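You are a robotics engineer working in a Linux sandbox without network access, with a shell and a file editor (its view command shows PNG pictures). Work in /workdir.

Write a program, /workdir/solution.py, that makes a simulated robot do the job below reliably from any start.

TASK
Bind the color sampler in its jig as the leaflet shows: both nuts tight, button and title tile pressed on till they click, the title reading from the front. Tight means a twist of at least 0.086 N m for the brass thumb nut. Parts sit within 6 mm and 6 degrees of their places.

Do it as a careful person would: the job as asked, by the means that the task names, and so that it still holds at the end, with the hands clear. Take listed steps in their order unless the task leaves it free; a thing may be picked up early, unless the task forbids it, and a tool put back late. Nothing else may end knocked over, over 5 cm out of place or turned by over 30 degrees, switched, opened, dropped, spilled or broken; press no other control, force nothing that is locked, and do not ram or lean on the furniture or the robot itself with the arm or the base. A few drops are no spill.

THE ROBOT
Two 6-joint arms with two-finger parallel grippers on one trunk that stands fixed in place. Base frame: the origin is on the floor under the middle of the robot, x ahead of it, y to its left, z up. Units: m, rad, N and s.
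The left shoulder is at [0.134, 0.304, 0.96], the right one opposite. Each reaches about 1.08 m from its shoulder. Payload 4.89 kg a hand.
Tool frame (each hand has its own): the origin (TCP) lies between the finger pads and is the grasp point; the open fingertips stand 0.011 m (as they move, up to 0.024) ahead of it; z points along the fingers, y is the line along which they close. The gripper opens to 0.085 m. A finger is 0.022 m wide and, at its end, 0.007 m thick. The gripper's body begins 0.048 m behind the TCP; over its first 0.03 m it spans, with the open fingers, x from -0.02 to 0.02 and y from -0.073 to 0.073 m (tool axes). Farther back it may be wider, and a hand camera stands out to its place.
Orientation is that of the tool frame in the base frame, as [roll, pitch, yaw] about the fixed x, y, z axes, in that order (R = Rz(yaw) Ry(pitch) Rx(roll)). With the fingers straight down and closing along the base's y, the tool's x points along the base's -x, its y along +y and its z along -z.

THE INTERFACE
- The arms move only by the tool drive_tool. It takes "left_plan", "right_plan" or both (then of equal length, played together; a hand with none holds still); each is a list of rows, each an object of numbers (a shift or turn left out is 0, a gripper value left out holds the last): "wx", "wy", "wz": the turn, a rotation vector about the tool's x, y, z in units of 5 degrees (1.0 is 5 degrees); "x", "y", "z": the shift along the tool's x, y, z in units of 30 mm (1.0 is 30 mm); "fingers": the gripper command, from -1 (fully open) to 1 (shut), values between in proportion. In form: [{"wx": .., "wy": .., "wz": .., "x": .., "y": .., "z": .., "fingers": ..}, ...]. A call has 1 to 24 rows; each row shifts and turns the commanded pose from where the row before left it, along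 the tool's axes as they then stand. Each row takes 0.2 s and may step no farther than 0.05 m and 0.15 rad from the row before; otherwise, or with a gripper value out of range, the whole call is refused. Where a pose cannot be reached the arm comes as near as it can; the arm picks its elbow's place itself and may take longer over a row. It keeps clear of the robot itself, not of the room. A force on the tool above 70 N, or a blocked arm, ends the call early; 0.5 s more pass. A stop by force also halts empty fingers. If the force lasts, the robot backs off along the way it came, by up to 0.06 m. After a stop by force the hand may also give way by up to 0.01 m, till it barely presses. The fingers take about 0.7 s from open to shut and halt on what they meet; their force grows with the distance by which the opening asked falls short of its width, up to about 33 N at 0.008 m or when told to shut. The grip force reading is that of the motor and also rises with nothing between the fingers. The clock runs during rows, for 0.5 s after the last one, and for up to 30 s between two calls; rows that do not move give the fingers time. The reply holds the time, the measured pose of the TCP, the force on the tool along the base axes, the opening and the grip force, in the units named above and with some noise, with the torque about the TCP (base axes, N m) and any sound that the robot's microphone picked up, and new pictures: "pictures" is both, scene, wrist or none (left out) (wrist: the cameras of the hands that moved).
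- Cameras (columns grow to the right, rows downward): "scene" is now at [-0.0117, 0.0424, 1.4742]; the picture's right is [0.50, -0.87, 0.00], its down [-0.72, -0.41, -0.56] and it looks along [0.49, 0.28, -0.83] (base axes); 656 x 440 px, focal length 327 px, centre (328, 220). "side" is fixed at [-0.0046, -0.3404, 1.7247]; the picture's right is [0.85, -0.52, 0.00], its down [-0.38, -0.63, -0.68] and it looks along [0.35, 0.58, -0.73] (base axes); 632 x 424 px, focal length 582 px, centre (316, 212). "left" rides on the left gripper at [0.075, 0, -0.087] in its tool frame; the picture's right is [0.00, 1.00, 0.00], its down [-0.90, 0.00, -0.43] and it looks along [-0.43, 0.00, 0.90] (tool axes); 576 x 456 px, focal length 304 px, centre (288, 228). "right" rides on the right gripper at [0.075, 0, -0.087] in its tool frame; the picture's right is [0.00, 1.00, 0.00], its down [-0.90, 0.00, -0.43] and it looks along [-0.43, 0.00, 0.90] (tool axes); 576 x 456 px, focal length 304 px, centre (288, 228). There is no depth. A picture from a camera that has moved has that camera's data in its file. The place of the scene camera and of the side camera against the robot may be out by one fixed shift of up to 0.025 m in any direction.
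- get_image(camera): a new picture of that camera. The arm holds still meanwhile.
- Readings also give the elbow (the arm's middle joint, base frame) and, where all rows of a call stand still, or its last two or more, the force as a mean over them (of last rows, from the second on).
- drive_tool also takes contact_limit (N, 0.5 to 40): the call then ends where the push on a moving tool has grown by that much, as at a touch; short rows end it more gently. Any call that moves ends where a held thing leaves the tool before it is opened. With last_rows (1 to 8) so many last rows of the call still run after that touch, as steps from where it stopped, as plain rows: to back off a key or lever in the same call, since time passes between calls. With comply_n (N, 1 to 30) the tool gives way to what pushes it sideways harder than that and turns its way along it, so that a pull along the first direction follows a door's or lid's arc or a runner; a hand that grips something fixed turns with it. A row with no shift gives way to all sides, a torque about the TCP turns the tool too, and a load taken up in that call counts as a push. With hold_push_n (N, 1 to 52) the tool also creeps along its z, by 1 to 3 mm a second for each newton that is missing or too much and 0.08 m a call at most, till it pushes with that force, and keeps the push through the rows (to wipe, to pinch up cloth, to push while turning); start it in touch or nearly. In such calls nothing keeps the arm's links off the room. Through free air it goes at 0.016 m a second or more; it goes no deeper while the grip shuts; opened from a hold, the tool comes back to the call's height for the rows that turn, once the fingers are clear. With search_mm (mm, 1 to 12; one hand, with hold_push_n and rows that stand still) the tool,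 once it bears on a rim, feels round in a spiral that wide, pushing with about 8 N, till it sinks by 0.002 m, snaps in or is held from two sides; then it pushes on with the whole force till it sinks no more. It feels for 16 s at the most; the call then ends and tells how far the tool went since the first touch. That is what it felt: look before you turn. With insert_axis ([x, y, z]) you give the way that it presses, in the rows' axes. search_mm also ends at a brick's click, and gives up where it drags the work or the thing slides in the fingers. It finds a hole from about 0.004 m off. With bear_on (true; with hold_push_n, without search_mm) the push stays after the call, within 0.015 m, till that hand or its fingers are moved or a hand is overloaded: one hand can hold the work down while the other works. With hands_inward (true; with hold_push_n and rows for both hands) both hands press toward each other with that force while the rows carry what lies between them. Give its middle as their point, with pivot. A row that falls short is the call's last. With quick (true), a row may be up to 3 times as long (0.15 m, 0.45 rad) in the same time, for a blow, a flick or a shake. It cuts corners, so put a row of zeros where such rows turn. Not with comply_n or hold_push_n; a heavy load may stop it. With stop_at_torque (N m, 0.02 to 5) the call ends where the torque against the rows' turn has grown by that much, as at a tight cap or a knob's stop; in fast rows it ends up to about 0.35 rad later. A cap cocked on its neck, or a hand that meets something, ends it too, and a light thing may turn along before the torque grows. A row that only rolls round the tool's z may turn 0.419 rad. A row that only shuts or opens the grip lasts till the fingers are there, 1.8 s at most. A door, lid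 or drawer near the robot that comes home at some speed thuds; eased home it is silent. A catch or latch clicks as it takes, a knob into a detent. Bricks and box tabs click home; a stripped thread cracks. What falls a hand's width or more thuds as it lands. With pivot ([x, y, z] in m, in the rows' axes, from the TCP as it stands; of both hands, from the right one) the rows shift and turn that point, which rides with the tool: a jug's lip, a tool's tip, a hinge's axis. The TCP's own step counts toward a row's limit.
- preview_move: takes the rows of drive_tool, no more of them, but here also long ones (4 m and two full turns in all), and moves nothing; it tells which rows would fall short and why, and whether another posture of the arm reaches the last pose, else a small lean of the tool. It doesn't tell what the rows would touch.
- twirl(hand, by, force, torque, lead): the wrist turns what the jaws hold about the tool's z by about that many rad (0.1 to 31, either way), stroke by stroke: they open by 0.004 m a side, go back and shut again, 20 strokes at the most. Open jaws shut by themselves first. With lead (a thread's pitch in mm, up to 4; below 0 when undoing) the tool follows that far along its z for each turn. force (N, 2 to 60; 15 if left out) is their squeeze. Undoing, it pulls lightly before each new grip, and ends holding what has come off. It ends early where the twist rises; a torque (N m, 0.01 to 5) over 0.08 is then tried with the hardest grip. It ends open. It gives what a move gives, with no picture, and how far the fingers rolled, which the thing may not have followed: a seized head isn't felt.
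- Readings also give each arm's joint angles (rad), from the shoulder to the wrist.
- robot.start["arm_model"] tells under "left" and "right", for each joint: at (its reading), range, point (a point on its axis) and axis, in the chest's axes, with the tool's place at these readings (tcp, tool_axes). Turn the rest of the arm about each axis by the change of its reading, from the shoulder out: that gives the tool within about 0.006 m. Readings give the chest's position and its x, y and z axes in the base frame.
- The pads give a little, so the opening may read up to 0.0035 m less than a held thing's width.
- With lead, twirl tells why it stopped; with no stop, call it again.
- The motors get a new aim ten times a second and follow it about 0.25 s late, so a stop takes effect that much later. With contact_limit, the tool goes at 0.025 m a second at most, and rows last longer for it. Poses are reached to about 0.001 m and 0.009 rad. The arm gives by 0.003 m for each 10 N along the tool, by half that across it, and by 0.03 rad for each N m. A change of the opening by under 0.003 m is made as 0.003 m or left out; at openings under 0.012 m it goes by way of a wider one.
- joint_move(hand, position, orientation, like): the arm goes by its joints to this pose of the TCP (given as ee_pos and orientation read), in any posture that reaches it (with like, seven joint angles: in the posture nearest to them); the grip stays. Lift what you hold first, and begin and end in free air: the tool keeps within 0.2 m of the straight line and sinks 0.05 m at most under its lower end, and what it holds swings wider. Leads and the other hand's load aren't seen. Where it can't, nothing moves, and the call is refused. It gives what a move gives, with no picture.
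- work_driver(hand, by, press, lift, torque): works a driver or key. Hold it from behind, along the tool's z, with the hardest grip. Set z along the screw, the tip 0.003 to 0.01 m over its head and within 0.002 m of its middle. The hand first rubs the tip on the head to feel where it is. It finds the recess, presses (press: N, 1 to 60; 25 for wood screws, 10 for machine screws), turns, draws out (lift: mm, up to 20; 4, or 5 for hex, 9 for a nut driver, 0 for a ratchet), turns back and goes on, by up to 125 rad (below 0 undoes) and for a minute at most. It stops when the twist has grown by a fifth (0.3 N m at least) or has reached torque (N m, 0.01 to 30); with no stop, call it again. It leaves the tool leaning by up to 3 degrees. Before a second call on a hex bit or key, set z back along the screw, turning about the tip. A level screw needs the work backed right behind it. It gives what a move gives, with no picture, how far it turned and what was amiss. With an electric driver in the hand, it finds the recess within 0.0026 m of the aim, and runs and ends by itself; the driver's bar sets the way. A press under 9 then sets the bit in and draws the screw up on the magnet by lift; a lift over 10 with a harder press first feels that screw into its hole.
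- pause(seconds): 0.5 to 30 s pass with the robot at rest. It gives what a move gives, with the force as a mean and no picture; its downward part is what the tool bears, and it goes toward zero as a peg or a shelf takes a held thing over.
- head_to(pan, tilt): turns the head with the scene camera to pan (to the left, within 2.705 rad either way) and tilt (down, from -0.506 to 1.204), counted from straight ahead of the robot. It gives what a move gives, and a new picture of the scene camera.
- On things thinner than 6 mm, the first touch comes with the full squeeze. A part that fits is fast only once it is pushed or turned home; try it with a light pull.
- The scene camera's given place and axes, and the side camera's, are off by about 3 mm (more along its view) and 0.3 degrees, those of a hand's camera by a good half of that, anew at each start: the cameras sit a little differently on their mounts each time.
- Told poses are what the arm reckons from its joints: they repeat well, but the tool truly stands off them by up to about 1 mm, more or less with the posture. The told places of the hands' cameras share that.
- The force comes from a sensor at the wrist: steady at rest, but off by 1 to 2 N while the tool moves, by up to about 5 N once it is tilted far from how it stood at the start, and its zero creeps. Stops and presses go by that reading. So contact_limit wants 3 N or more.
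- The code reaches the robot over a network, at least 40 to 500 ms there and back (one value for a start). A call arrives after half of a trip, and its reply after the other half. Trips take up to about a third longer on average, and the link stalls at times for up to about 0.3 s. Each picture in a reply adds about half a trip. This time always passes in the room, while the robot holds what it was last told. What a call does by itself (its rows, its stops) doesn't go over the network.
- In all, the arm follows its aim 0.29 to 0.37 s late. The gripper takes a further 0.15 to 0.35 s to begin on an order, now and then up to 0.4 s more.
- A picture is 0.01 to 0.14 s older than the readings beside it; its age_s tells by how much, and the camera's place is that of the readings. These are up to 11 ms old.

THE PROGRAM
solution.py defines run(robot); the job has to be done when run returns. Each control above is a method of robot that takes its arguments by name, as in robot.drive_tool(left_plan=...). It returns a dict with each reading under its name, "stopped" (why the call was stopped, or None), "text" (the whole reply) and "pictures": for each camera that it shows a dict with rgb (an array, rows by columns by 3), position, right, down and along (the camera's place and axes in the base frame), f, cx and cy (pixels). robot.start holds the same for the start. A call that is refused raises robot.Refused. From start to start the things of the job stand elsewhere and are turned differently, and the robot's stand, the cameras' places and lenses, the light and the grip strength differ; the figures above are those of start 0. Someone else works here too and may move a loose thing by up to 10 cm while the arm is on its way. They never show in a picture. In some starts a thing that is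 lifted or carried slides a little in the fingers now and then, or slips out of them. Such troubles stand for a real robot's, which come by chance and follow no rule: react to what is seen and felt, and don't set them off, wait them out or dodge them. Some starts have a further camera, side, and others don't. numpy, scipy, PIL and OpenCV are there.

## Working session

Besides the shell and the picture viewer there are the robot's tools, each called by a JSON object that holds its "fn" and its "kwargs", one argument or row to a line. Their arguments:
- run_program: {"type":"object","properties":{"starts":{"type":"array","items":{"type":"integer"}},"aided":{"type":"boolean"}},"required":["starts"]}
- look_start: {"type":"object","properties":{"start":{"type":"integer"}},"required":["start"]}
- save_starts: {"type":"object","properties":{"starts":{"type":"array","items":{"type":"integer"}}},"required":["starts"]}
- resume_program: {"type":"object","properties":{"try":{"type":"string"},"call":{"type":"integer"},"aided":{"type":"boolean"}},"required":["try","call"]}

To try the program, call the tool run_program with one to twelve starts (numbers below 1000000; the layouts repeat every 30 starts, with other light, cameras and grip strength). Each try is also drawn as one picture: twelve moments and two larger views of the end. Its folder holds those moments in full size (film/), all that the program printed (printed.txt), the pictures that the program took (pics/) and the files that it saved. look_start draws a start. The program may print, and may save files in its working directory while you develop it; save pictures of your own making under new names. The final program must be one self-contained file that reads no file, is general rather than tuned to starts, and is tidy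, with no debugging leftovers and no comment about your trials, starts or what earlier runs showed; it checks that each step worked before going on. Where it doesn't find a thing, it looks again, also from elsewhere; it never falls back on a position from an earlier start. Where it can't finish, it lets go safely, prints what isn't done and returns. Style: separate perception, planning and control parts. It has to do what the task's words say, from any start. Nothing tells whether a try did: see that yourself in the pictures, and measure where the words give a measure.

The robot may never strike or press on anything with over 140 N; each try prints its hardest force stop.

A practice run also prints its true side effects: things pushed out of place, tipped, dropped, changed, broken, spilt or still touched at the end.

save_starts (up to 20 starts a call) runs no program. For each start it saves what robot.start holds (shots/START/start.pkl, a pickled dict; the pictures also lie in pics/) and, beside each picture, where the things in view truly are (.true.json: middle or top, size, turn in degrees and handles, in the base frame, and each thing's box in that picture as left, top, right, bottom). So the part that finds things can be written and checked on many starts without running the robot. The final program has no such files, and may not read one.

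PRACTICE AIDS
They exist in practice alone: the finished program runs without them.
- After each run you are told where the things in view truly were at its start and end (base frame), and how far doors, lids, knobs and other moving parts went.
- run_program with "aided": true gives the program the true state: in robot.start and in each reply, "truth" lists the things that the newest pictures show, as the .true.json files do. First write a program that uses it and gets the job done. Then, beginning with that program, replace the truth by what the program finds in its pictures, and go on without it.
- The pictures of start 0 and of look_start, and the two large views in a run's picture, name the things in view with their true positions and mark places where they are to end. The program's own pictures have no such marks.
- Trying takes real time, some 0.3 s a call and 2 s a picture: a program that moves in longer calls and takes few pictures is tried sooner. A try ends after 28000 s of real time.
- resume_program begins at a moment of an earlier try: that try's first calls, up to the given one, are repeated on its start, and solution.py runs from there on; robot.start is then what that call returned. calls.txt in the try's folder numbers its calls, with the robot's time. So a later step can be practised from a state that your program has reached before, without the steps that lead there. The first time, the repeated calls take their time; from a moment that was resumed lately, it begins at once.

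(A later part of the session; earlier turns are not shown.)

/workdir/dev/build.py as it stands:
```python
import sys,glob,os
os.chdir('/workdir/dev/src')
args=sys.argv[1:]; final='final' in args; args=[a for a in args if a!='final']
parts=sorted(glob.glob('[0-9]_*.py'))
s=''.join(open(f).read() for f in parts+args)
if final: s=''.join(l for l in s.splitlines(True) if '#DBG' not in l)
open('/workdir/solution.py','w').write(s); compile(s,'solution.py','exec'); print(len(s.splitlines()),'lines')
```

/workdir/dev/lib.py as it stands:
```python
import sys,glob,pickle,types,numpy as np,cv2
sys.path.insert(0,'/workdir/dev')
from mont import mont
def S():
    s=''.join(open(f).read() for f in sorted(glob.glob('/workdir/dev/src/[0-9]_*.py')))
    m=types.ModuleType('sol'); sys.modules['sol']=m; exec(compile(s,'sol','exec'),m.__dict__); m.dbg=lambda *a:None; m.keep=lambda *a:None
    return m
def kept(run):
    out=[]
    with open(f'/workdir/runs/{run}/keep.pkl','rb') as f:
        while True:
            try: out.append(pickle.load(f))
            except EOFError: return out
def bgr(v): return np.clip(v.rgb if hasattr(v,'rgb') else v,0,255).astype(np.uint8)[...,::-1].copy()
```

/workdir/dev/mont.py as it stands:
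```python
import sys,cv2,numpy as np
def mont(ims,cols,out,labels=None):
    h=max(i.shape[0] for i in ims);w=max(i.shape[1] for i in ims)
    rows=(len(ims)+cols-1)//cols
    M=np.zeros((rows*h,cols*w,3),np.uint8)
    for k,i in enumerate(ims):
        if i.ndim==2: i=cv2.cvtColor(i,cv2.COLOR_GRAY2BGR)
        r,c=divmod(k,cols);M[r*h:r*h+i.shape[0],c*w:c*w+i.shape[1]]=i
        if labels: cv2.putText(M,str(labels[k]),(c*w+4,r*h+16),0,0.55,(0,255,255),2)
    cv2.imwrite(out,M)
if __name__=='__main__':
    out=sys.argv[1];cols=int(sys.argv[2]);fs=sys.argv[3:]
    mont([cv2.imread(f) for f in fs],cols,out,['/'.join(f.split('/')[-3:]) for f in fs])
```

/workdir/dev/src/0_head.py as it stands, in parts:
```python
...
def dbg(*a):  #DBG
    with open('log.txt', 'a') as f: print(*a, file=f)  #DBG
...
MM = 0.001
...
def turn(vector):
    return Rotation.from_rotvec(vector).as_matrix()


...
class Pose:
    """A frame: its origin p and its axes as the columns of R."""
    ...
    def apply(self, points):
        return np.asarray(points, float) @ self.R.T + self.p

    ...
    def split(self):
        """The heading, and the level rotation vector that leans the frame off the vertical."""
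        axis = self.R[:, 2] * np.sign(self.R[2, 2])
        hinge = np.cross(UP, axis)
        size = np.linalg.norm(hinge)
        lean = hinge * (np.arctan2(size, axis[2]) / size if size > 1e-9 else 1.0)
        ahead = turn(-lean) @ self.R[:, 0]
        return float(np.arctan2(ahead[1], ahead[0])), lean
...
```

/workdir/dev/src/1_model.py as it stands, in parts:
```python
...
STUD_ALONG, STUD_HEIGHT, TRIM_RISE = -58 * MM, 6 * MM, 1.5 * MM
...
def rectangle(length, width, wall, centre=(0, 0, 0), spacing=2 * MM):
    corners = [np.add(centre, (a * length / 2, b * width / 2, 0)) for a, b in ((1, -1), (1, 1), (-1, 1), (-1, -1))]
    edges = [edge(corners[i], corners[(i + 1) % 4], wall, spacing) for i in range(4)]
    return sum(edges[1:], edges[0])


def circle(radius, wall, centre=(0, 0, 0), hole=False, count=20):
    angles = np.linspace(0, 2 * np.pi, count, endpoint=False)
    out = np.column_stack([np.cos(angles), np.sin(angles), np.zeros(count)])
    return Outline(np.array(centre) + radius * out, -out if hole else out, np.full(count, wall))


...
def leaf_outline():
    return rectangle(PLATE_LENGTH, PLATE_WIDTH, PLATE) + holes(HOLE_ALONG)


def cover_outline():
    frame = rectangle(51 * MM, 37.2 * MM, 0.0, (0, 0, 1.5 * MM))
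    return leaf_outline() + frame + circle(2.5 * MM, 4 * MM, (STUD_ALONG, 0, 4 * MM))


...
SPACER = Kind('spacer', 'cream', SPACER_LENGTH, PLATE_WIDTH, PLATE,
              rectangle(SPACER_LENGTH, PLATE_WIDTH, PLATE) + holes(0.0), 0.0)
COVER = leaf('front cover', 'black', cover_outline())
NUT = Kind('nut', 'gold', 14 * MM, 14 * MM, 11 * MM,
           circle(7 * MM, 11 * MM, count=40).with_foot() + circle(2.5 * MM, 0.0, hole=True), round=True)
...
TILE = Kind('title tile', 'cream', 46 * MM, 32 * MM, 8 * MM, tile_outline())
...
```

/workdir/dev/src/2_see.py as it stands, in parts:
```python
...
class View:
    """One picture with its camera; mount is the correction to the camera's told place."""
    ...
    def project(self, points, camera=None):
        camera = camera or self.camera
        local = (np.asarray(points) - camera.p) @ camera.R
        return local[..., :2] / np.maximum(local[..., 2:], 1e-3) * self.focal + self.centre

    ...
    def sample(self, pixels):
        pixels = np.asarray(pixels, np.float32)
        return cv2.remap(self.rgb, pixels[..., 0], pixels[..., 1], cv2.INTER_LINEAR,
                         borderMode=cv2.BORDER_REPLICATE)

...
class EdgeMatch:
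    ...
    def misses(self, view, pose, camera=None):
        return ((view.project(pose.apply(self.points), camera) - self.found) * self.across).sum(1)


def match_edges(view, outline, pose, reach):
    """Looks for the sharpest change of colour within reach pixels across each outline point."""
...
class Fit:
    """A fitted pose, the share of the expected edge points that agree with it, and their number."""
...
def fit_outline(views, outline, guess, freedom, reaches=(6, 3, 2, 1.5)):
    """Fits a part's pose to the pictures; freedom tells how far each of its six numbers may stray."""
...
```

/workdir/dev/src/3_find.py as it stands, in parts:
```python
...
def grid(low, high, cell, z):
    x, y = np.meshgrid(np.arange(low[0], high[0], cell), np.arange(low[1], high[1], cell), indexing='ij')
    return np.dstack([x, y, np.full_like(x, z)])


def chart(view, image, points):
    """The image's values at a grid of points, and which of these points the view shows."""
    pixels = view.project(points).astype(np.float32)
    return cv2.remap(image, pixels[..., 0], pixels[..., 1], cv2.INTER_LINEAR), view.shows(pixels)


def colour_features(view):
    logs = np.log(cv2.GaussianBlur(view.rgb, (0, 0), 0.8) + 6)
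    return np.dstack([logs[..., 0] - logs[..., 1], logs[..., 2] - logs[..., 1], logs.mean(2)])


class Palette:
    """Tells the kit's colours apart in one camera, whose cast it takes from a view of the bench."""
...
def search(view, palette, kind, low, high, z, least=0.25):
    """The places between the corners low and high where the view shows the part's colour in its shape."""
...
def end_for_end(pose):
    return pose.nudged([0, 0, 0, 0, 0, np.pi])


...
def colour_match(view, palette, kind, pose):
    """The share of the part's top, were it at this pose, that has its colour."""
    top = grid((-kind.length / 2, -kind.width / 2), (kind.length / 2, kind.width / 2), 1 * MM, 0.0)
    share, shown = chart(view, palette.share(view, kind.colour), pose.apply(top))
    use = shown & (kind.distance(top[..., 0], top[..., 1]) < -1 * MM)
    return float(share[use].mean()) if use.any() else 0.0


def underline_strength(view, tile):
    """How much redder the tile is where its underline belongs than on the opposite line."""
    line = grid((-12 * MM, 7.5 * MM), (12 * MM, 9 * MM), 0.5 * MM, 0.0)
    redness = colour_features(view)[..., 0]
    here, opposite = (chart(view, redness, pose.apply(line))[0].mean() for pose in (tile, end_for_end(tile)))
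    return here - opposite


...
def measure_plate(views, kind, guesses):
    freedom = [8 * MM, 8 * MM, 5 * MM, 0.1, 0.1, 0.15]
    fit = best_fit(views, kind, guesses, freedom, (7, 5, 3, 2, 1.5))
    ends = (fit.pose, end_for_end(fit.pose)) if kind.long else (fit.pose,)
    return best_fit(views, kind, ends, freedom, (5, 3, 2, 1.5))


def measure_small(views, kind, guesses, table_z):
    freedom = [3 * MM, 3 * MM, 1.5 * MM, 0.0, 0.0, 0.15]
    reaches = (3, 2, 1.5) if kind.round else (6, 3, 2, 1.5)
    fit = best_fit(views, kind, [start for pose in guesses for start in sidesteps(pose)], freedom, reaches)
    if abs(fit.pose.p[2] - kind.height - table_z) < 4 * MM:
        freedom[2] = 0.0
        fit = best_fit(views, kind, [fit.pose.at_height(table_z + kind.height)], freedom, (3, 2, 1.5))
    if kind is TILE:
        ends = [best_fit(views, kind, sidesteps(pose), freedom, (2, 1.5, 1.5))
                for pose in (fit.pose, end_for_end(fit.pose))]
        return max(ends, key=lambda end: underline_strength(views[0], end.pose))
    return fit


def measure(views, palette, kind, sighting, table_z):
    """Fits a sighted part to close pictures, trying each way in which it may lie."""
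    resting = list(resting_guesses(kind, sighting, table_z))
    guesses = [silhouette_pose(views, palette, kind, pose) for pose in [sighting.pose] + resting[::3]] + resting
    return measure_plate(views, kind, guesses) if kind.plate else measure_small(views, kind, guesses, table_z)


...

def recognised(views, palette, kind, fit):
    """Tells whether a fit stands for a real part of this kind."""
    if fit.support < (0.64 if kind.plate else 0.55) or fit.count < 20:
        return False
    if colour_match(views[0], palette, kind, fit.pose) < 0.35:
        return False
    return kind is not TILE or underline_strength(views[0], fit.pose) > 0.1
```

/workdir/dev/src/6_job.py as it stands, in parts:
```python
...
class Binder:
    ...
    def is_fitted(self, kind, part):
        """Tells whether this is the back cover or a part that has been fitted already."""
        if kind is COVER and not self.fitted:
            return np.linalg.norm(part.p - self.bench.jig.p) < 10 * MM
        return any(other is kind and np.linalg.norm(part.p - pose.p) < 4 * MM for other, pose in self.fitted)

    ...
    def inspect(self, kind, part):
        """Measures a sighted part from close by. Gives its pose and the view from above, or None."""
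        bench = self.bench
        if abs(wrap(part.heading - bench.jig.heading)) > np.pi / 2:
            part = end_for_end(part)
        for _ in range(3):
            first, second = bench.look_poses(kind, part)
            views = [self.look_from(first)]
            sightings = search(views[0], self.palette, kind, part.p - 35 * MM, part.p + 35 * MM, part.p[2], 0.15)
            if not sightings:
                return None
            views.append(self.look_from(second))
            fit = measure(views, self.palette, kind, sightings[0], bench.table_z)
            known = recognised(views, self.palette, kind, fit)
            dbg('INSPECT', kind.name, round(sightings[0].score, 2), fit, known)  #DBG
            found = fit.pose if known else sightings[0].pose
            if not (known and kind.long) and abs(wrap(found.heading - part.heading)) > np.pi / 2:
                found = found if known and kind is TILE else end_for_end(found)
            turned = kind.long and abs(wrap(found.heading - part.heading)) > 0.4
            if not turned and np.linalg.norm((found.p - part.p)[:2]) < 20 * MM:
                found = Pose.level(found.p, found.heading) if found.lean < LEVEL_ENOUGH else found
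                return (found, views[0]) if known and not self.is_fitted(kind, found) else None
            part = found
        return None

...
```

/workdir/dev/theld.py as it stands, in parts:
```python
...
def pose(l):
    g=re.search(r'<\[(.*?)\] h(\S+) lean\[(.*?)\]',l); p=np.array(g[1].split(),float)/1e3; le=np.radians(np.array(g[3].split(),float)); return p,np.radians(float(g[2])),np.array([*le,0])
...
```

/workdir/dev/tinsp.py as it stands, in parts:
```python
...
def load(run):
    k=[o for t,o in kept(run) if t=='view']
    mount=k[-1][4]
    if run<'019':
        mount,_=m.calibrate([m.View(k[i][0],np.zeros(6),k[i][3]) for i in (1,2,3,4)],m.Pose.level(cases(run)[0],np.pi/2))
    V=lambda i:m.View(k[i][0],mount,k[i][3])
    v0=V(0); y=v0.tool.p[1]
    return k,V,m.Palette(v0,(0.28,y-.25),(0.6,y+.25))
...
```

```bash
cd /workdir && cat > dev/sup.py <<'EOF'
import sys,re,glob,collections,numpy as np
D=collections.defaultdict(list)
for pat in sys.argv[1:]:
  for f in sorted(glob.glob(f'/workdir/runs/{pat}_*/log.txt')):
    run=f.split('/')[-2].replace('_start',':')
    for l in open(f):
        if l.startswith('====='): sec=l[6:].strip()
        m=re.match(r'(INSPECT|SEEN) ([a-z ]+?) (?:[\d.]+ )?Fit.*support=([\d.]+), count=\d+\) (True|False)',l)
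        if m:
            k=m.group(2).split()[-1]
            if k=='cover' and m.group(1)=='SEEN' and not sec.startswith('stack'): k='cover+nuts'
            D[m.group(1),k].append((round(float(m.group(3)),2),m.group(4)[0],run))
        m=re.match(r'(HOVER|WATCH) Fit.*support=([\d.]+)',l)
        if m: D[m.group(1),re.sub(r' \d+$','',sec).split()[-1]].append((round(float(m.group(2)),2),'T',run))
for k,v in sorted(D.items()):
    t=sorted(x for x in v if x[1]=='T'); f=sorted((x for x in v if x[1]=='F'),reverse=True)
    print(k,len(t),'med',np.median([x[0] for x in t]),'low',[(a,c) for a,b,c in t[:3]],'| F',len(f),[(a,c) for a,b,c in f[:3]])
EOF
python3 dev/sup.py 020 022
```

```text
('HOVER', 'button') 15 med 0.8 low [(0.64, '020:103'), (0.71, '022:114'), (0.75, '022:115')] | F 0 []
('HOVER', 'cover') 17 med 0.78 low [(0.66, '020:103'), (0.72, '022:114'), (0.72, '022:116')] | F 0 []
('HOVER', 'leaf') 84 med 0.96 low [(0.8, '022:114'), (0.82, '020:99'), (0.83, '020:93')] | F 0 []
('HOVER', 'nut') 34 med 0.97 low [(0.11, '020:101'), (0.23, '020:98'), (0.81, '022:114')] | F 0 []
('HOVER', 'spacer') 80 med 0.97 low [(0.77, '020:92'), (0.84, '020:101'), (0.87, '022:114')] | F 0 []
('HOVER', 'tile') 17 med 0.92 low [(0.13, '020:99'), (0.85, '020:92'), (0.86, '020:99')] | F 0 []
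('INSPECT', 'button') 15 med 0.83 low [(0.68, '020:111'), (0.71, '020:102'), (0.72, '020:112')] | F 0 []
('INSPECT', 'cover') 18 med 0.75 low [(0.65, '020:103'), (0.68, '022:114'), (0.69, '022:116')] | F 0 []
('INSPECT', 'leaf') 85 med 0.95 low [(0.81, '020:99'), (0.83, '020:99'), (0.84, '020:103')] | F 0 []
('INSPECT', 'nut') 41 med 0.92 low [(0.84, '020:102'), (0.84, '020:99'), (0.84, '022:114')] | F 10 [(0.48, '020:110'), (0.47, '020:110'), (0.43, '020:110')]
('INSPECT', 'spacer') 80 med 0.975 low [(0.86, '020:92'), (0.87, '020:101'), (0.89, '020:102')] | F 0 []
('INSPECT', 'tile') 18 med 0.965 low [(0.78, '020:92'), (0.87, '020:99'), (0.9, '020:92')] | F 0 []
('SEEN', 'button') 19 med 0.74 low [(0.6, '022:114'), (0.65, '020:103'), (0.67, '020:102')] | F 0 []
('SEEN', 'cover') 16 med 0.83 low [(0.65, '022:114'), (0.7, '020:102'), (0.7, '020:103')] | F 1 [(0.54, '022:116')]
('SEEN', 'cover+nuts') 30 med 0.795 low [(0.65, '022:114'), (0.66, '020:102'), (0.69, '020:92')] | F 2 [(0.64, '022:114'), (0.62, '020:102')]
('SEEN', 'leaf') 80 med 0.84 low [(0.66, '020:101'), (0.68, '020:103'), (0.7, '020:102')] | F 3 [(0.61, '020:112'), (0.48, '020:99'), (0.47, '020:98')]
('SEEN', 'nut') 31 med 0.76 low [(0.67, '020:111'), (0.67, '022:116'), (0.7, '020:94')] | F 8 [(0.34, '022:116'), (0.31, '020:110'), (0.3, '020:110')]
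('SEEN', 'spacer') 80 med 0.92 low [(0.74, '020:111'), (0.78, '020:99'), (0.78, '022:114')] | F 0 []
('SEEN', 'tile') 20 med 0.93 low [(0.73, '020:92'), (0.74, '020:99'), (0.87, '020:94')] | F 2 [(0.51, '020:92'), (0.38, '020:99')]
('WATCH', 'button') 32 med 0.82 low [(0.58, '020:92'), (0.58, '020:98'), (0.6, '022:115')] | F 0 []
('WATCH', 'cover') 33 med 0.81 low [(0.67, '022:114'), (0.68, '020:103'), (0.69, '022:116')] | F 0 []
('WATCH', 'leaf') 186 med 0.89 low [(0.75, '022:110'), (0.79, '020:101'), (0.8, '020:103')] | F 0 []
('WATCH', 'nut') 69 med 0.82 low [(0.6, '022:114'), (0.63, '022:116'), (0.65, '022:116')] | F 0 []
('WATCH', 'spacer') 193 med 0.92 low [(0.73, '020:101'), (0.75, '022:114'), (0.77, '020:101')] | F 0 []
('WATCH', 'tile') 30 med 0.84 low [(0.72, '020:92'), (0.75, '020:92'), (0.8, '022:114')] | F 0 []
```

```bash
cd /workdir && cat dev/src/2_see.py
```

```text
# ======================================================================== perception: pictures and edges

class View:
    """One picture with its camera; mount is the correction to the camera's told place."""

    def __init__(self, picture, mount=np.zeros(6), opening=None):
        axes = np.column_stack([picture['right'], picture['down'], picture['along']])
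        self.told = Pose(np.array(picture['position'], float), Rotation.from_matrix(axes).as_matrix())
        self.camera = self.told.nudged(mount)
        self.tool = self.told @ CAMERA_ON_TOOL.inverse()
        self.rgb = np.asarray(picture['rgb'], np.float32)
        self.focal = picture['f']
        self.centre = np.array([picture['cx'], picture['cy']]) - 0.5
        self.shares = None
        self.clear = np.zeros(self.rgb.shape[:2], np.uint8)
        self.clear[3:-3, 3:-3] = 1
        if opening is not None:
            self._hide_gripper(opening)

    def _hide_gripper(self, opening):
        inner, tip = opening / 2 - 1.2 * MM, tip_reach(opening) + 1.5 * MM
        blocks = [[(x, y, z) for x in (-40 * MM, 14 * MM) for y in (-70 * MM, 70 * MM) for z in (-48 * MM, -60 * MM)]]
        for side in (1, -1):
            knuckle = tip - 40 * MM
            blocks.append([(x, side * y, z) for x in (-12 * MM, 12 * MM) for y in (inner, inner + 12 * MM)
                           for z in (tip, knuckle)])
            blocks.append([(x, side * y, z) for x in (-20 * MM, 20 * MM)
                           for y, z in ((inner + 1 * MM, knuckle), (inner + 32 * MM, knuckle + 4 * MM),
                                        (min(inner, 14 * MM), -50 * MM), (80 * MM, -50 * MM))])
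        for corners in blocks:
            self.hide(self.tool.apply(corners))

    def hide(self, corners):
        """Leaves what the body with these corners covers out of all searches and fits."""
        pixels = np.rint(np.clip(self.project(corners), -5000, 5000)).astype(np.int32)
        cv2.fillConvexPoly(self.clear, cv2.convexHull(pixels), 0)

    def showing(self, image):
        """The same camera with a grey image in place of its picture."""
        other = copy(self)
        other.rgb = np.dstack([image] * 3)
        return other

    def project(self, points, camera=None):
        camera = camera or self.camera
        local = (np.asarray(points) - camera.p) @ camera.R
        return local[..., :2] / np.maximum(local[..., 2:], 1e-3) * self.focal + self.centre

    def on_plane(self, pixels, z):
        slope = (np.asarray(pixels, float) - self.centre) / self.focal
        rays = np.concatenate([slope, np.ones_like(slope[..., :1])], -1) @ self.camera.R.T
        return self.camera.p + rays * (z - self.camera.p[2]) / rays[..., 2:]

    def sample(self, pixels):
        pixels = np.asarray(pixels, np.float32)
        return cv2.remap(self.rgb, pixels[..., 0], pixels[..., 1], cv2.INTER_LINEAR,
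                         borderMode=cv2.BORDER_REPLICATE)

    def shows(self, pixels):
        column, row = np.moveaxis(np.rint(pixels).astype(int), -1, 0)
        rows, columns = self.clear.shape
        return self.clear[np.clip(row, 0, rows - 1), np.clip(column, 0, columns - 1)] > 0


@dataclass
class EdgeMatch:
    """The outline points that a view should show, and the picture's edge found near each."""
    points: np.ndarray
    found: np.ndarray
    across: np.ndarray
    weight: np.ndarray

    def misses(self, view, pose, camera=None):
        return ((view.project(pose.apply(self.points), camera) - self.found) * self.across).sum(1)


def match_edges(view, outline, pose, reach):
    """Looks for the sharpest change of colour within reach pixels across each outline point."""
    points, normals = pose.apply(outline.points), outline.normals @ pose.R.T
    pixels = view.project(points)
    along = view.project(points + 1e-4 * np.cross(pose.R[:, 2], normals)) - pixels
    along /= np.linalg.norm(along, axis=1, keepdims=True) + 1e-12
    across = np.column_stack([along[:, 1], -along[:, 0]])
    across *= np.sign(((view.project(points + 1e-4 * normals) - pixels) * across).sum(1))[:, None]
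    wall = ((view.project(points - outline.walls[:, None] * pose.R[:, 2]) - pixels) * across).sum(1)
    use = view.shows(pixels) & (wall < 0.7)
    if use.sum() < 4:
        return EdgeMatch(np.zeros((0, 3)), np.zeros((0, 2)), np.zeros((0, 2)), np.zeros(0))
    pixels, along, across = pixels[use], along[use], across[use]
    offsets = np.arange(-reach - 3, reach + 3.01, 0.25)
    line = pixels[:, None] + offsets[None, :, None] * across[:, None]
    profile = sum(view.sample(line + k * along[:, None]) for k in (-1, 0, 1)) / 3
    slope = np.linalg.norm(gaussian_filter1d(profile, 2.8, axis=1, order=1), axis=2)[:, 11:-11] * 4
    offsets = offsets[11:-11]
    peaks = (slope[:, 1:-1] >= slope[:, :-2]) & (slope[:, 1:-1] >= slope[:, 2:])
    nearness = np.exp(-0.5 * (offsets[1:-1] / reach) ** 2)
    best = np.argmax(slope[:, 1:-1] * peaks * nearness, axis=1) + 1
    each = np.arange(len(best))
    before, peak, after = slope[each, best - 1], slope[each, best], slope[each, best + 1]
    offset = offsets[best] + 0.125 * np.clip((after - before) / (2 * peak - before - after + 1e-6), -1, 1)
    weight = np.clip((peak - 1.5) / 4, 0, 1) * peaks[each, best - 1]
    return EdgeMatch(outline.points[use], pixels + offset[:, None] * across, across, weight)


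@dataclass
class Fit:
    """A fitted pose, the share of the expected edge points that agree with it, and their number."""
    pose: Pose
    support: float
    count: int


def robust_solve(residuals, x, reach):
    """Least squares in which points far from their edge count little and x is drawn towards zero."""
    size = len(x)
    for _ in range(4):
        misses, weight = residuals(x)
        scale = np.sqrt(weight / (1 + (misses / (0.25 * reach)) ** 2))
        slopes = np.column_stack([(residuals(x + 0.01 * step)[0] - misses) / 0.01 for step in np.eye(size)])
        matrix = np.vstack([slopes * scale[:, None], np.eye(size)])
        x = x - np.linalg.lstsq(matrix, np.concatenate([misses * scale, x]), rcond=None)[0]
    return x


def edge_support(views, matches, pose):
    """The share of edge points that agree, with the worst view counted twice, and their number."""
    good = [(np.abs(m.misses(v, pose)) < 0.7) & (m.weight > 0.1) for v, m in zip(views, matches)]
    shares = [points.mean() for points in good if len(points) >= 15] or [0.0]
    return float(np.mean(shares + [min(shares)])), sum(map(len, good))


def fit_outline(views, outline, guess, freedom, reaches=(6, 3, 2, 1.5)):
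    """Fits a part's pose to the pictures; freedom tells how far each of its six numbers may stray."""
    freedom = np.asarray(freedom, float)
    total = np.zeros(6)
    for reach in reaches:
        matches = [match_edges(view, outline, guess.nudged(total * freedom), reach) for view in views]
        weight = np.concatenate([m.weight for m in matches])

        def residuals(x):
            pose = guess.nudged(x * freedom)
            return np.concatenate([m.misses(v, pose) for v, m in zip(views, matches)]), weight

        total = robust_solve(residuals, total, reach)
    pose = guess.nudged(total * freedom)
    return Fit(pose, *edge_support(views, matches, pose))


def calibrate(views, jig):
    """Fits the jig's place and the camera's seat on the hand together; the jig's height is given."""
    freedom = np.array([1 * MM] * 3 + [0.0007] * 3 + [20 * MM, 20 * MM, 0.1])
    outline, total = jig_outline(), np.zeros(9)

    def unpack(x):
        x = x * freedom
        return x[:6], jig.nudged([x[6], x[7], 0, 0, 0, x[8]])

    for reach in (8, 5, 3, 2, 1.5):
        matches = [match_edges(view, outline, unpack(total)[1], reach) for view in views]
        weight = np.concatenate([m.weight for m in matches])

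        def residuals(x):
            mount, pose = unpack(x)
            return np.concatenate([m.misses(v, pose, v.told.nudged(mount)) for v, m in zip(views, matches)]), weight

        total = robust_solve(residuals, total, reach)
        for view in views:
            view.camera = view.told.nudged(unpack(total)[0])
    mount, pose = unpack(total)
    return mount, Fit(pose, *edge_support(views, matches, pose))
```

```bash
cd /workdir && cat dev/tinsp.py; cat dev/showv.py; for r in 020_start103 022_start114 020_start102; do echo $r; grep -B6 -E "(INSPECT|SEEN) front cover" runs/$r/log.txt | grep -E "view|cover" | cut -c1-150; done
```

```text
import sys,re,time; sys.path.insert(0,'/workdir/dev')
from tsearch import *
K={k.name:k for k in kinds}
def cases(run):
    L=open(f'/workdir/runs/{run}/log.txt').read().splitlines(); v=-1; out=[]; jig=None
    for l in L:
        if l.startswith('  view'): v=int(l.split()[1])
        if l.startswith('JIG'): jig=np.array(re.findall(r'<\[([^\]]*)\]',l)[1].split(),float)*1e-3
        if l.startswith('INSPECT'):
            n=re.match(r'INSPECT (.*?) [\d.]+ Fit',l).group(1); p=np.array(re.search(r'<\[([^\]]*)\]',l).group(1).split(),float)*1e-3
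            out.append((n,p,v,float(re.search(r'support=([\d.]+)',l).group(1))))
    return jig,out
def load(run):
    k=[o for t,o in kept(run) if t=='view']
    mount=k[-1][4]
    if run<'019':
        mount,_=m.calibrate([m.View(k[i][0],np.zeros(6),k[i][3]) for i in (1,2,3,4)],m.Pose.level(cases(run)[0],np.pi/2))
    V=lambda i:m.View(k[i][0],mount,k[i][3])
    v0=V(0); y=v0.tool.p[1]
    return k,V,m.Palette(v0,(0.28,y-.25),(0.6,y+.25))
if __name__=='__main__':
  names=sys.argv[1].split(',')
  for run in sys.argv[2:]:
    k,V,pal=load(run); jig,cs=cases(run); cnt={}
    for n,p,v,sup in cs:
        if names!=['all'] and not any(a in n for a in names): continue
        cnt[n]=cnt.get(n,0)+1
        if cnt[n]>5: continue
        kind=K[n]; views=[V(v-1),V(v)]; t0=time.time()
        z=jig[2]-0.012+kind.height+(0.0135 if kind.plate else 0)
        s=m.search(views[0],pal,kind,p-.035,p+.035,z,0.15)
        if not s: print(run,n,'none'); continue
        f=m.measure(views,pal,kind,s[0],jig[2]-0.012); ok=m.recognised(views,pal,kind,f)
        tr=[t for t in (k[v][5] or []) if t['name']==NAME[n]]
        t=min(tr,key=lambda t:np.linalg.norm(f.pose.p[:2]-t['centre'][:2])) if tr else None
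        print(run[-7:],v,n,"LOW" if f.support<.7 else "",f.pose,f'sup {f.support:.2f} (was {sup:.2f})',ok,((f.pose.p-t['centre'])[:2]*1e3).round(0) if t else None,t and t['tilt'],f'{time.time()-t0:.1f}s')
import sys; sys.path.insert(0,'/workdir/dev')
from lib import *
# usage: showv.py out cols run:view ...
ims=[];labs=[];cache={}
for a in sys.argv[3:]:
    r,vs=a.split(':')
    if r not in cache: cache[r]=[o for t,o in kept(r) if t=='view']
    for v in vs.split(','):
        ims.append(bgr(cache[r][int(v)][0]['rgb'])); labs.append(f'{r}:{v}')
mont(ims,int(sys.argv[2]),sys.argv[1],labs)
020_start103
  view 85
  view 86
INSPECT front cover 0.74 Fit(pose=<[545.9   29.22 756.65] h90.02 lean[-0.1  1.7]>, support=0.6541125541125541, count=658) True
  view 90
  view 91
SEEN front cover Fit(pose=<[490.17 313.64 785.41] h89.81 lean[-0.17  0.26]>, support=0.7039473684210527, count=630) True off [ 0.0001 -0.7406  0.4617]
  view 107
  view 108
SEEN front cover Fit(pose=<[489.87 313.59 785.42] h89.88 lean[-0.48  0.41]>, support=0.716130604288499, count=646) True off [-0.2943 -0.0412  0.0099]
  view 117
  view 118
SEEN front cover Fit(pose=<[490.34 313.21 785.27] h90.08 lean[-0.42  0.45]>, support=0.6992202729044834, count=642) True off [ 0.4658 -0.3829 -0.1501]
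022_start114
  view 88
  view 89
INSPECT front cover 0.68 Fit(pose=<[544.98  80.76 756.37] h90.10 lean[-0.16  0.33]>, support=0.6792779333955806, count=656) True
  view 94
  view 95
SEEN front cover Fit(pose=<[489.94 366.24 784.88] h89.76 lean[-0.31  0.26]>, support=0.6483382209188661, count=629) True off [0.6445 0.589  0.0381]
  view 111
  view 112
SEEN front cover Fit(pose=<[489.54 365.63 785.08] h90.57 lean[-0.18 -0.17]>, support=0.6370951557877428, count=643) False off [-0.3963 -0.61    0.202 
  view 122
  view 123
SEEN front cover Fit(pose=<[490.31 365.37 784.85] h90.77 lean[-0.47  0.12]>, support=0.654030154136969, count=643) True off [ 0.3758 -0.8641 -0.035 ]
020_start102
  view 86
  view 87
INSPECT front cover 0.75 Fit(pose=<[545.37  29.21 756.58] h90.07 lean[-0.12 -0.4 ]>, support=0.7488588775247531, count=653) True
  view 91
  view 92
SEEN front cover Fit(pose=<[490.9  313.9  784.75] h90.11 lean[-0.52  0.32]>, support=0.7007797270955165, count=630) True off [ 0.8809 -0.2253  0.2381]
  view 107
  view 108
SEEN front cover Fit(pose=<[490.25 313.75 785.49] h90.48 lean[-0.24  0.02]>, support=0.6552945671672722, count=643) True off [-0.6481 -0.1485  0.7387]
  view 116
  view 117
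SEEN front cover Fit(pose=<[490.38 313.74 785.01] h90.42 lean[-0.43  0.07]>, support=0.6238011695906432, count=642) False off [ 0.1231 -0.0125 -0.478 
```

```bash
cd /workdir && cat > dev/tcov.py <<'EOF'
import sys,re; sys.path.insert(0,'/workdir/dev')
from tinsp import *
def P(s):
    a,h,l=re.search(r'<\[([^\]]*)\] h([-\d.]+) lean\[([^\]]*)\]',s).groups()
    l=np.radians([*map(float,l.split()),0]); return m.Pose(np.array([*map(float,a.split())])*1e-3, m.turn(l)@m.turn(m.UP*np.radians(float(h))))
def cov(run):
    v=-1
    for l in open(f'/workdir/runs/{run}/log.txt'):
        if l.startswith('  view'): v=int(l.split()[1])
        if re.match(r'(INSPECT|SEEN) front cover',l): yield v,P(l),l
def draw(view,kind,pose,z=2,box=None):
    mt=m.match_edges(view,kind.outline,pose,1.5); ms=mt.misses(view,pose)
    px=view.project(pose.apply(mt.points)); lo=np.maximum(px.min(0).astype(int)-15,0); hi=px.max(0).astype(int)+15
    im=np.clip((view.rgb/255)**0.6*330,0,255).astype(np.uint8)[lo[1]:hi[1],lo[0]:hi[0],::-1]
    im=cv2.resize(im,None,fx=z,fy=z,interpolation=cv2.INTER_CUBIC)
    for p,mm,w in zip(px,ms,mt.weight):
        c=(255,100,0) if w<=0.1 else (0,255,0) if abs(mm)<0.7 else (0,0,255)
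        cv2.circle(im,tuple(((p-lo+.5)*z).astype(int)),1,c,-1)
    return im
if __name__=='__main__':
    ims=[];labs=[]
    for a in sys.argv[1:]:
        run,n=a.split(':'); k,V,pal=load(run); v,pose,l=list(cov(run))[int(n)]
        for i in (v-1,v): ims.append(draw(V(i),m.COVER,pose)); labs.append(f'{run}:{i}')
    H=max(i.shape[0] for i in ims); W=max(i.shape[1] for i in ims)
    ims=[cv2.copyMakeBorder(i,0,H-i.shape[0],0,W-i.shape[1],0) for i in ims]
    cv2.imwrite('/workdir/dev/o.png',np.hstack(ims))
EOF
python3 dev/tcov.py 020_start103:0 022_start114:1
```

```text
(no output)
```

View /workdir/dev/o.png

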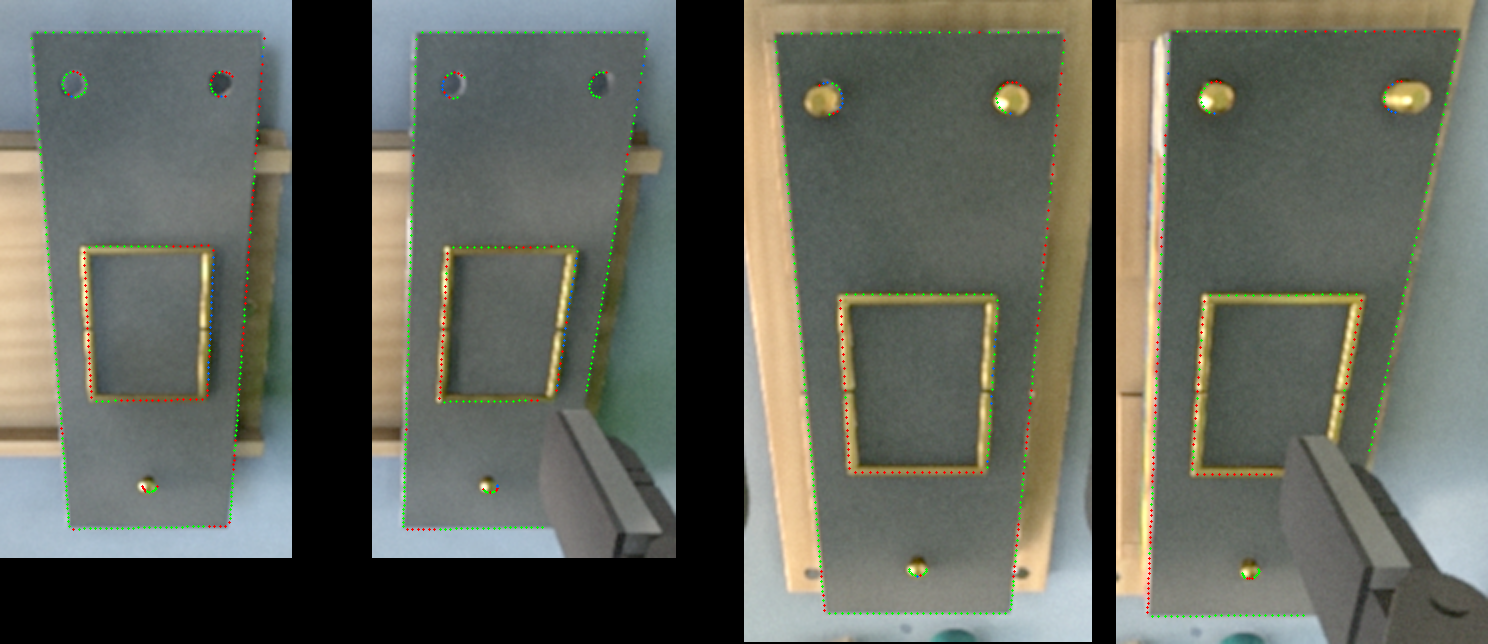

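```bash
cd /workdir && cat > dev/tcov2.py <<'EOF'
import sys,glob; sys.path.insert(0,'/workdir/dev')
from tcov import *
res={}
runs=[f.split('/')[-1] for f in sorted(glob.glob('/workdir/runs/020_*')+glob.glob('/workdir/runs/022_*'))]
import pickle
data=[]
for run in runs:
    k,V,pal=load(run)
    for v,pose,l in cov(run):
        data.append((run,v,pose.p,pose.R,l.split()[0],[(k[i][0],k[-1][4],k[i][3]) for i in (v-1,v)],pal.cast))
pickle.dump(data,open('/workdir/dev/cov.pkl','wb'))
print(len(data))
EOF
python3 dev/tcov2.py; cat > dev/tcov3.py <<'EOF'
import sys,pickle; sys.path.insert(0,'/workdir/dev')
from lib import *
m=S(); MM=1e-3
data=pickle.load(open('/workdir/dev/cov.pkl','rb'))
out={k:[] for k in 'LRFN'}
rect=m.rectangle(m.PLATE_LENGTH,m.PLATE_WIDTH,m.PLATE)
for run,v,p,R,tag,pics,cast in data:
    views=[m.View(*a) for a in pics]
    f=m.fit_outline(views,rect,m.Pose(p,R),[2*MM,2*MM,2*MM,.02,.02,.02],(3,2,1.5))
    if f.support<.8: continue
    d=np.arange(-5,5.01,.1)*MM
    for vi,view in enumerate(views[:1]):
      for side,(c,n,t,L) in dict(L=((0,18e-3),(0,1),(1,0),15e-3),R=((0,-18e-3),(0,-1),(1,0),15e-3),F=((25e-3,0),(1,0),(0,1),12e-3),N=((-25e-3,0),(-1,0),(0,1),12e-3)).items():
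        pts=np.array(c)+d[:,None,None]*np.array(n)+np.linspace(-L,L,30)[None,:,None]*np.array(t)
        pts=np.dstack([pts,np.full(pts.shape[:2],1.0*MM)])
        prof=view.sample(view.project(f.pose.apply(pts))).mean(1)
        y=prof[:,0]-prof[:,2]; y-=np.median(np.r_[y[:15],y[-15:]]); g=np.gradient(m.gaussian_filter1d(prof,2,axis=0),axis=0); s=np.linalg.norm(g,axis=1)
        i=y.argmax(); h=np.where(y>y.max()/2)[0]
        out[side].append((d[h[0]]*1e3,d[h[-1]]*1e3,d[:i][s[:i].argmax()]*1e3,d[i:][s[i:].argmax()]*1e3))
for k,v in out.items(): v=np.array(v); print(k,len(v),'half-max',np.median(v[:,:2],0).round(2),'edges',np.median(v[:,2:],0).round(2),'sd',v.std(0).round(2))
EOF
python3 dev/tcov3.py
```

```text
67
L 61 half-max [-1.1  1.2] edges [-1.1  1. ] sd [0.18 0.28 0.53 0.25]
R 61 half-max [-2.   0.4] edges [-1.7 -0.8] sd [0.27 0.2  0.25 0.55]
F 61 half-max [-1.9  0.3] edges [-1.8  0.1] sd [0.16 0.23 0.37 0.19]
N 61 half-max [-1.   1.5] edges [-0.6  1.2] sd [0.28 0.21 0.34 0.52]
```

```bash
cd /workdir && cat > dev/tcov4.py <<'EOF'
import sys,pickle; sys.path.insert(0,'/workdir/dev')
from lib import *
m=S(); MM=1e-3
data=pickle.load(open('/workdir/dev/cov.pkl','rb'))
base=m.leaf_outline(); stud=lambda r,z:m.circle(r*MM,4*MM,(m.STUD_ALONG,0,z*MM))
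fr=lambda l,w,z,sp=2:m.rectangle(l*MM,w*MM,0.0,(0,0,z*MM),sp*MM)
O={'now':m.COVER.outline,'noframe':base+stud(2.5,4),'bare':base,
   'f51.3x37.5z2':base+stud(2.5,4)+fr(51.3,37.5,2),'f51.5x38z1.5':base+stud(2.5,4)+fr(51.5,38,1.5),'f52x38z1':base+stud(2.5,4)+fr(52,38,1),'f52x38.5z2':base+stud(2.5,4)+fr(52,38.5,2),
   'f51.5x38 sp4':base+stud(2.5,4)+fr(51.5,38,1.5,4)}
R={k:[] for k in O}
for run,v,p,Rm,tag,pics,cast in data:
    views=[m.View(*a) for a in pics]
    for k,o in O.items():
        f=m.fit_outline(views,o,m.Pose(p,Rm),[2*MM,2*MM,3*MM,.03,.03,.03],(4,3,2,1.5))
        g=m.fit_outline(views,o,m.end_for_end(f.pose),[8*MM,8*MM,5*MM,.1,.1,.15],(5,3,2,1.5)) if tag=='INSPECT' else f
        R[k].append((tag=='INSPECT',f.support,f.support-g.support,f.pose.p[2]*1e3,np.degrees(f.pose.lean)))
for k,v in R.items():
    v=np.array(v); i=v[v[:,0]==1]; s=v[v[:,0]==0]
    print(f'{k:14s} insp',np.sort(i[:,1])[[0,1,len(i)//2]].round(2),'end',np.sort(i[:,2])[[0,1,len(i)//2]].round(3),'lean',np.sort(i[:,4])[[len(i)//2,-3,-2,-1]].round(1),'seen',np.sort(s[:,1])[[0,1,2,len(s)//2]].round(2),'z',np.median(s[:,3]).round(2),s[:,3].std().round(2))
EOF
python3 dev/tcov4.py
```

```text
now            insp [0.65 0.68 0.75] end [0.023 0.025 0.055] lean [0.3 1.1 1.2 1.8] seen [0.53 0.63 0.64 0.8 ] z 785.4 0.54
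noframe        insp [0.7  0.78 0.88] end [0.014 0.033 0.062] lean [0.4 0.8 0.9 1.4] seen [0.61 0.7  0.72 0.82] z 785.33 0.53
bare           insp [0.7  0.78 0.9 ] end [-0.009  0.     0.026] lean [0.4 0.8 1.  1.5] seen [0.62 0.71 0.72 0.83] z 785.34 0.53
f51.3x37.5z2   insp [0.68 0.7  0.79] end [0.028 0.031 0.053] lean [0.3 0.7 0.8 0.9] seen [0.52 0.7  0.7  0.83] z 785.31 0.54
f51.5x38z1.5   insp [0.67 0.68 0.79] end [0.024 0.036 0.051] lean [0.3 0.8 0.8 1. ] seen [0.51 0.66 0.7  0.78] z 785.45 0.53
f52x38z1       insp [0.66 0.67 0.78] end [0.027 0.04  0.052] lean [0.3 0.8 1.  1.2] seen [0.52 0.65 0.66 0.76] z 785.52 0.51
f52x38.5z2     insp [0.65 0.68 0.77] end [0.008 0.031 0.046] lean [0.4 0.9 1.2 1.3] seen [0.49 0.62 0.64 0.71] z 785.32 0.55
f51.5x38 sp4   insp [0.68 0.72 0.83] end [0.026 0.026 0.055] lean [0.4 0.7 0.8 1.3] seen [0.54 0.69 0.69 0.8 ] z 785.41 0.53
```

```bash
cd /workdir && python3 - <<'EOF'
def sub(f,a,b):
    p='dev/src/'+f; s=open(p).read(); assert s.count(a)==1,(f,a,s.count(a)); open(p,'w').write(s.replace(a,b))
sub('1_model.py',"rectangle(51 * MM, 37.2 * MM, 0.0, (0, 0, 1.5 * MM))","rectangle(51.3 * MM, 37.5 * MM, 0.0, (0, 0, 2 * MM), 3 * MM)")
sub('3_find.py','''def underline_strength(view, tile):
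    """How much redder the tile is where its underline belongs than on the opposite line."""
    line = grid((-12 * MM, 7.5 * MM), (12 * MM, 9 * MM), 0.5 * MM, 0.0)
    redness = colour_features(view)[..., 0]
    here, opposite = (chart(view, redness, pose.apply(line))[0].mean() for pose in (tile, end_for_end(tile)))
    return here - opposite
''','''def mark_strength(view, kind, part):
    """How much redder the tile is at its underline, or the cover at its stud, than at the opposite place."""
    if kind is TILE:
        mark = grid((-12 * MM, 7.5 * MM), (12 * MM, 9 * MM), 0.5 * MM, 0.0)
    else:
        mark = grid((STUD_ALONG - 2 * MM, -2 * MM), (STUD_ALONG + 2 * MM, 2 * MM), 0.5 * MM, 4 * MM)
    redness = colour_features(view)[..., 0]
    here, opposite = (chart(view, redness, pose.apply(mark))[0].mean() for pose in (part, end_for_end(part)))
    return here - opposite
''')
sub('3_find.py','''    ends = (fit.pose, end_for_end(fit.pose)) if kind.long else (fit.pose,)
    return best_fit''','''    ends = [fit.pose, end_for_end(fit.pose)] if kind.long else [fit.pose]
    if kind is COVER:
        ends = [max(ends, key=partial(mark_strength, views[0], kind))]
    return best_fit''')
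sub('3_find.py',"underline_strength(views[0], end.pose)","mark_strength(views[0], kind, end.pose)")
sub('3_find.py','''def recognised(views, palette, kind, fit):
    """Tells whether a fit stands for a real part of this kind."""
    if fit.support < (0.64 if kind.plate else 0.55) or fit.count < 20:
        return False''','''def recognised(views, palette, kind, fit, slack=0.0):
    """Tells whether a fit stands for a real part of this kind; slack lowers the support that it needs."""
    if fit.support + slack < (0.64 if kind.plate and kind is not COVER else 0.55) or fit.count < 20:
        return False''')
sub('3_find.py',"underline_strength(views[0], fit.pose)","mark_strength(views[0], kind, fit.pose)")
sub('6_job.py','''        known = recognised(views, self.palette, kind, fit)
        dbg('SEEN\'''','''        # A spacer or a nut has the colour of what lies under it, so only its edges tell that it is there.
        known = recognised(views, self.palette, kind, fit, 0.0 if kind in (SPACER, NUT) else 0.08)
        dbg('SEEN\'''')
sub('6_job.py','''        """Tells whether this is the back cover or a part that has been fitted already."""
        if kind is COVER and not self.fitted:
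            return np.linalg.norm(part.p - self.bench.jig.p) < 10 * MM
''','')
EOF
cat > dev/tcov5.py <<'EOF'
import sys,pickle; sys.path.insert(0,'/workdir/dev')
from lib import *
m=S(); MM=1e-3
data=pickle.load(open('/workdir/dev/cov.pkl','rb'))
for run,v,p,Rm,tag,pics,cast in data:
    if tag!='INSPECT': continue
    views=[m.View(*a) for a in pics]
    pal=m.Palette.__new__(m.Palette); pal.cast=cast
    s=m.search(views[0],pal,m.COVER,p-.035,p+.035,0.756,0.15)[0]
    out=[]
    for pose in (s.pose,m.end_for_end(s.pose)):
        s.pose=pose; f=m.measure(views,pal,m.COVER,s,0.7398); out.append(f'{f.pose} {f.support:.2f}')
    print(run[-7:],*out,round(m.mark_strength(views[0],m.COVER,f.pose),2),round(m.colour_match(views[0],pal,m.COVER,f.pose),2))
EOF
python3 dev/tcov5.py
```

```text
tart101 <[545.35 -20.42 756.82] h90.01 lean[-0.26  0.1 ]> 0.78 <[545.35 -20.42 756.82] h90.01 lean[-0.26  0.1 ]> 0.78 0.23 0.67
tart102 <[545.4   29.25 756.54] h90.08 lean[-0.17 -0.34]> 0.80 <[545.4   29.25 756.54] h90.08 lean[-0.16 -0.34]> 0.80 0.19 0.81
tart103 <[545.73  29.26 756.39] h90.03 lean[-0.29  0.29]> 0.71 <[545.74  29.26 756.39] h90.03 lean[-0.29  0.36]> 0.72 0.1 0.77
tart105 <[545.53  30.35 756.68] h89.97 lean[-0.25 -0.23]> 0.80 <[545.53  30.35 756.68] h89.97 lean[-0.25 -0.23]> 0.80 0.2 0.84
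tart110 <[543.8   79.23 756.33] h89.98 lean[0.01 0.28]> 0.79 <[543.8   79.23 756.33] h89.98 lean[0.01 0.28]> 0.79 0.1 0.66
tart111 <[543.98  30.01 756.21] h90.01 lean[ 0.19 -0.21]> 0.84 <[543.98  30.01 756.21] h90.01 lean[ 0.19 -0.21]> 0.84 0.23 0.81
tart112 <[544.9   30.03 756.05] h90.03 lean[-0.15 -0.16]> 0.87 <[544.9   30.03 756.05] h90.03 lean[-0.15 -0.16]> 0.87 0.21 0.81
start92 <[544.81  29.69 756.96] h90.14 lean[0.01 0.04]> 0.83 <[544.81  29.69 756.96] h90.14 lean[0.01 0.04]> 0.83 0.18 0.76
start93 <[545.06  30.   758.4 ] h89.99 lean[-0.17 -0.19]> 0.87 <[545.06  30.   758.4 ] h89.99 lean[-0.17 -0.19]> 0.87 0.2 0.78
start94 <[545.11  29.16 756.13] h90.15 lean[-0.34 -0.68]> 0.87 <[545.11  29.16 756.13] h90.15 lean[-0.34 -0.68]> 0.87 0.2 0.82
start98 <[552.66  30.59 756.85] h90.94 lean[-0.04  0.05]> 0.87 <[552.66  30.59 756.85] h90.94 lean[-0.04  0.05]> 0.87 0.16 0.81
start99 <[545.24  80.91 756.56] h90.15 lean[-0.1   0.45]> 0.80 <[545.24  80.91 756.56] h90.15 lean[-0.1   0.45]> 0.80 0.08 0.68
tart110 <[543.85  79.05 756.42] h89.97 lean[0.21 0.41]> 0.73 <[543.85  79.05 756.42] h89.97 lean[0.21 0.41]> 0.73 0.11 0.67
tart114 <[544.98  80.77 756.4 ] h90.11 lean[-0.15  0.3 ]> 0.71 <[544.98  80.77 756.4 ] h90.11 lean[-0.15  0.32]> 0.71 0.25 0.71
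tart115 <[545.65 -20.18 756.9 ] h89.95 lean[0.14 0.09]> 0.89 <[545.65 -20.18 756.9 ] h89.95 lean[0.14 0.09]> 0.89 0.2 0.69
tart116 <[544.6   30.61 755.58] h90.11 lean[-0.28 -0.02]> 0.80 <[544.6   30.61 755.58] h90.11 lean[-0.28 -0.02]> 0.80 0.16 0.8
tart116 <[493.87 258.75 784.65] h88.41 lean[-0.17 -0.09]> 0.72 <[493.87 258.75 784.65] h88.41 lean[-0.17 -0.09]> 0.72 0.3 0.8
tart116 <[494.13 258.88 784.71] h88.37 lean[-0.17  1.03]> 0.79 <[494.13 258.87 784.7 ] h88.37 lean[-0.17  1.03]> 0.79 0.26 0.8
```

```bash
cd /workdir && python3 dev/build.py final && awk 'length>120{print FILENAME": "FNR": "length": "$0}' solution.py; python3 - <<'EOF'
import ast,re,collections
s=open('/workdir/solution.py').read(); t=ast.parse(s)
words=collections.Counter(re.findall(r'[A-Za-z_]\w*',s))
names=set()
for n in ast.walk(t):
    if isinstance(n,(ast.FunctionDef,ast.ClassDef)): names.add(n.name)
    if isinstance(n,ast.Name) and isinstance(n.ctx,ast.Store): names.add(n.id)
    if isinstance(n,ast.Attribute) and isinstance(n.ctx,ast.Store): names.add(n.attr)
    if isinstance(n,ast.alias): names.add(n.asname or n.name)
print([n for n in names if words[n]<2])
for f in ast.walk(t):
    if isinstance(f,ast.FunctionDef):
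        loads={n.id for n in ast.walk(f) if isinstance(n,ast.Name) and isinstance(n.ctx,ast.Load)}
        st={n.id for n in ast.walk(f) if isinstance(n,ast.Name) and isinstance(n.ctx,ast.Store)}|{a.arg for a in f.args.args}
        u=st-loads-{'_','self'}
        if u: print(f.name,u)
EOF
```

```text
1418 lines
solution.py: 1061: 123:             if seen.score > 0.6 * best and all(np.linalg.norm(seen.pose.p - other.pose.p) > 15 * MM for other in distinct):
['__matmul__', 'least_squares', 'run', '__add__']
retighten {'tries'}
```

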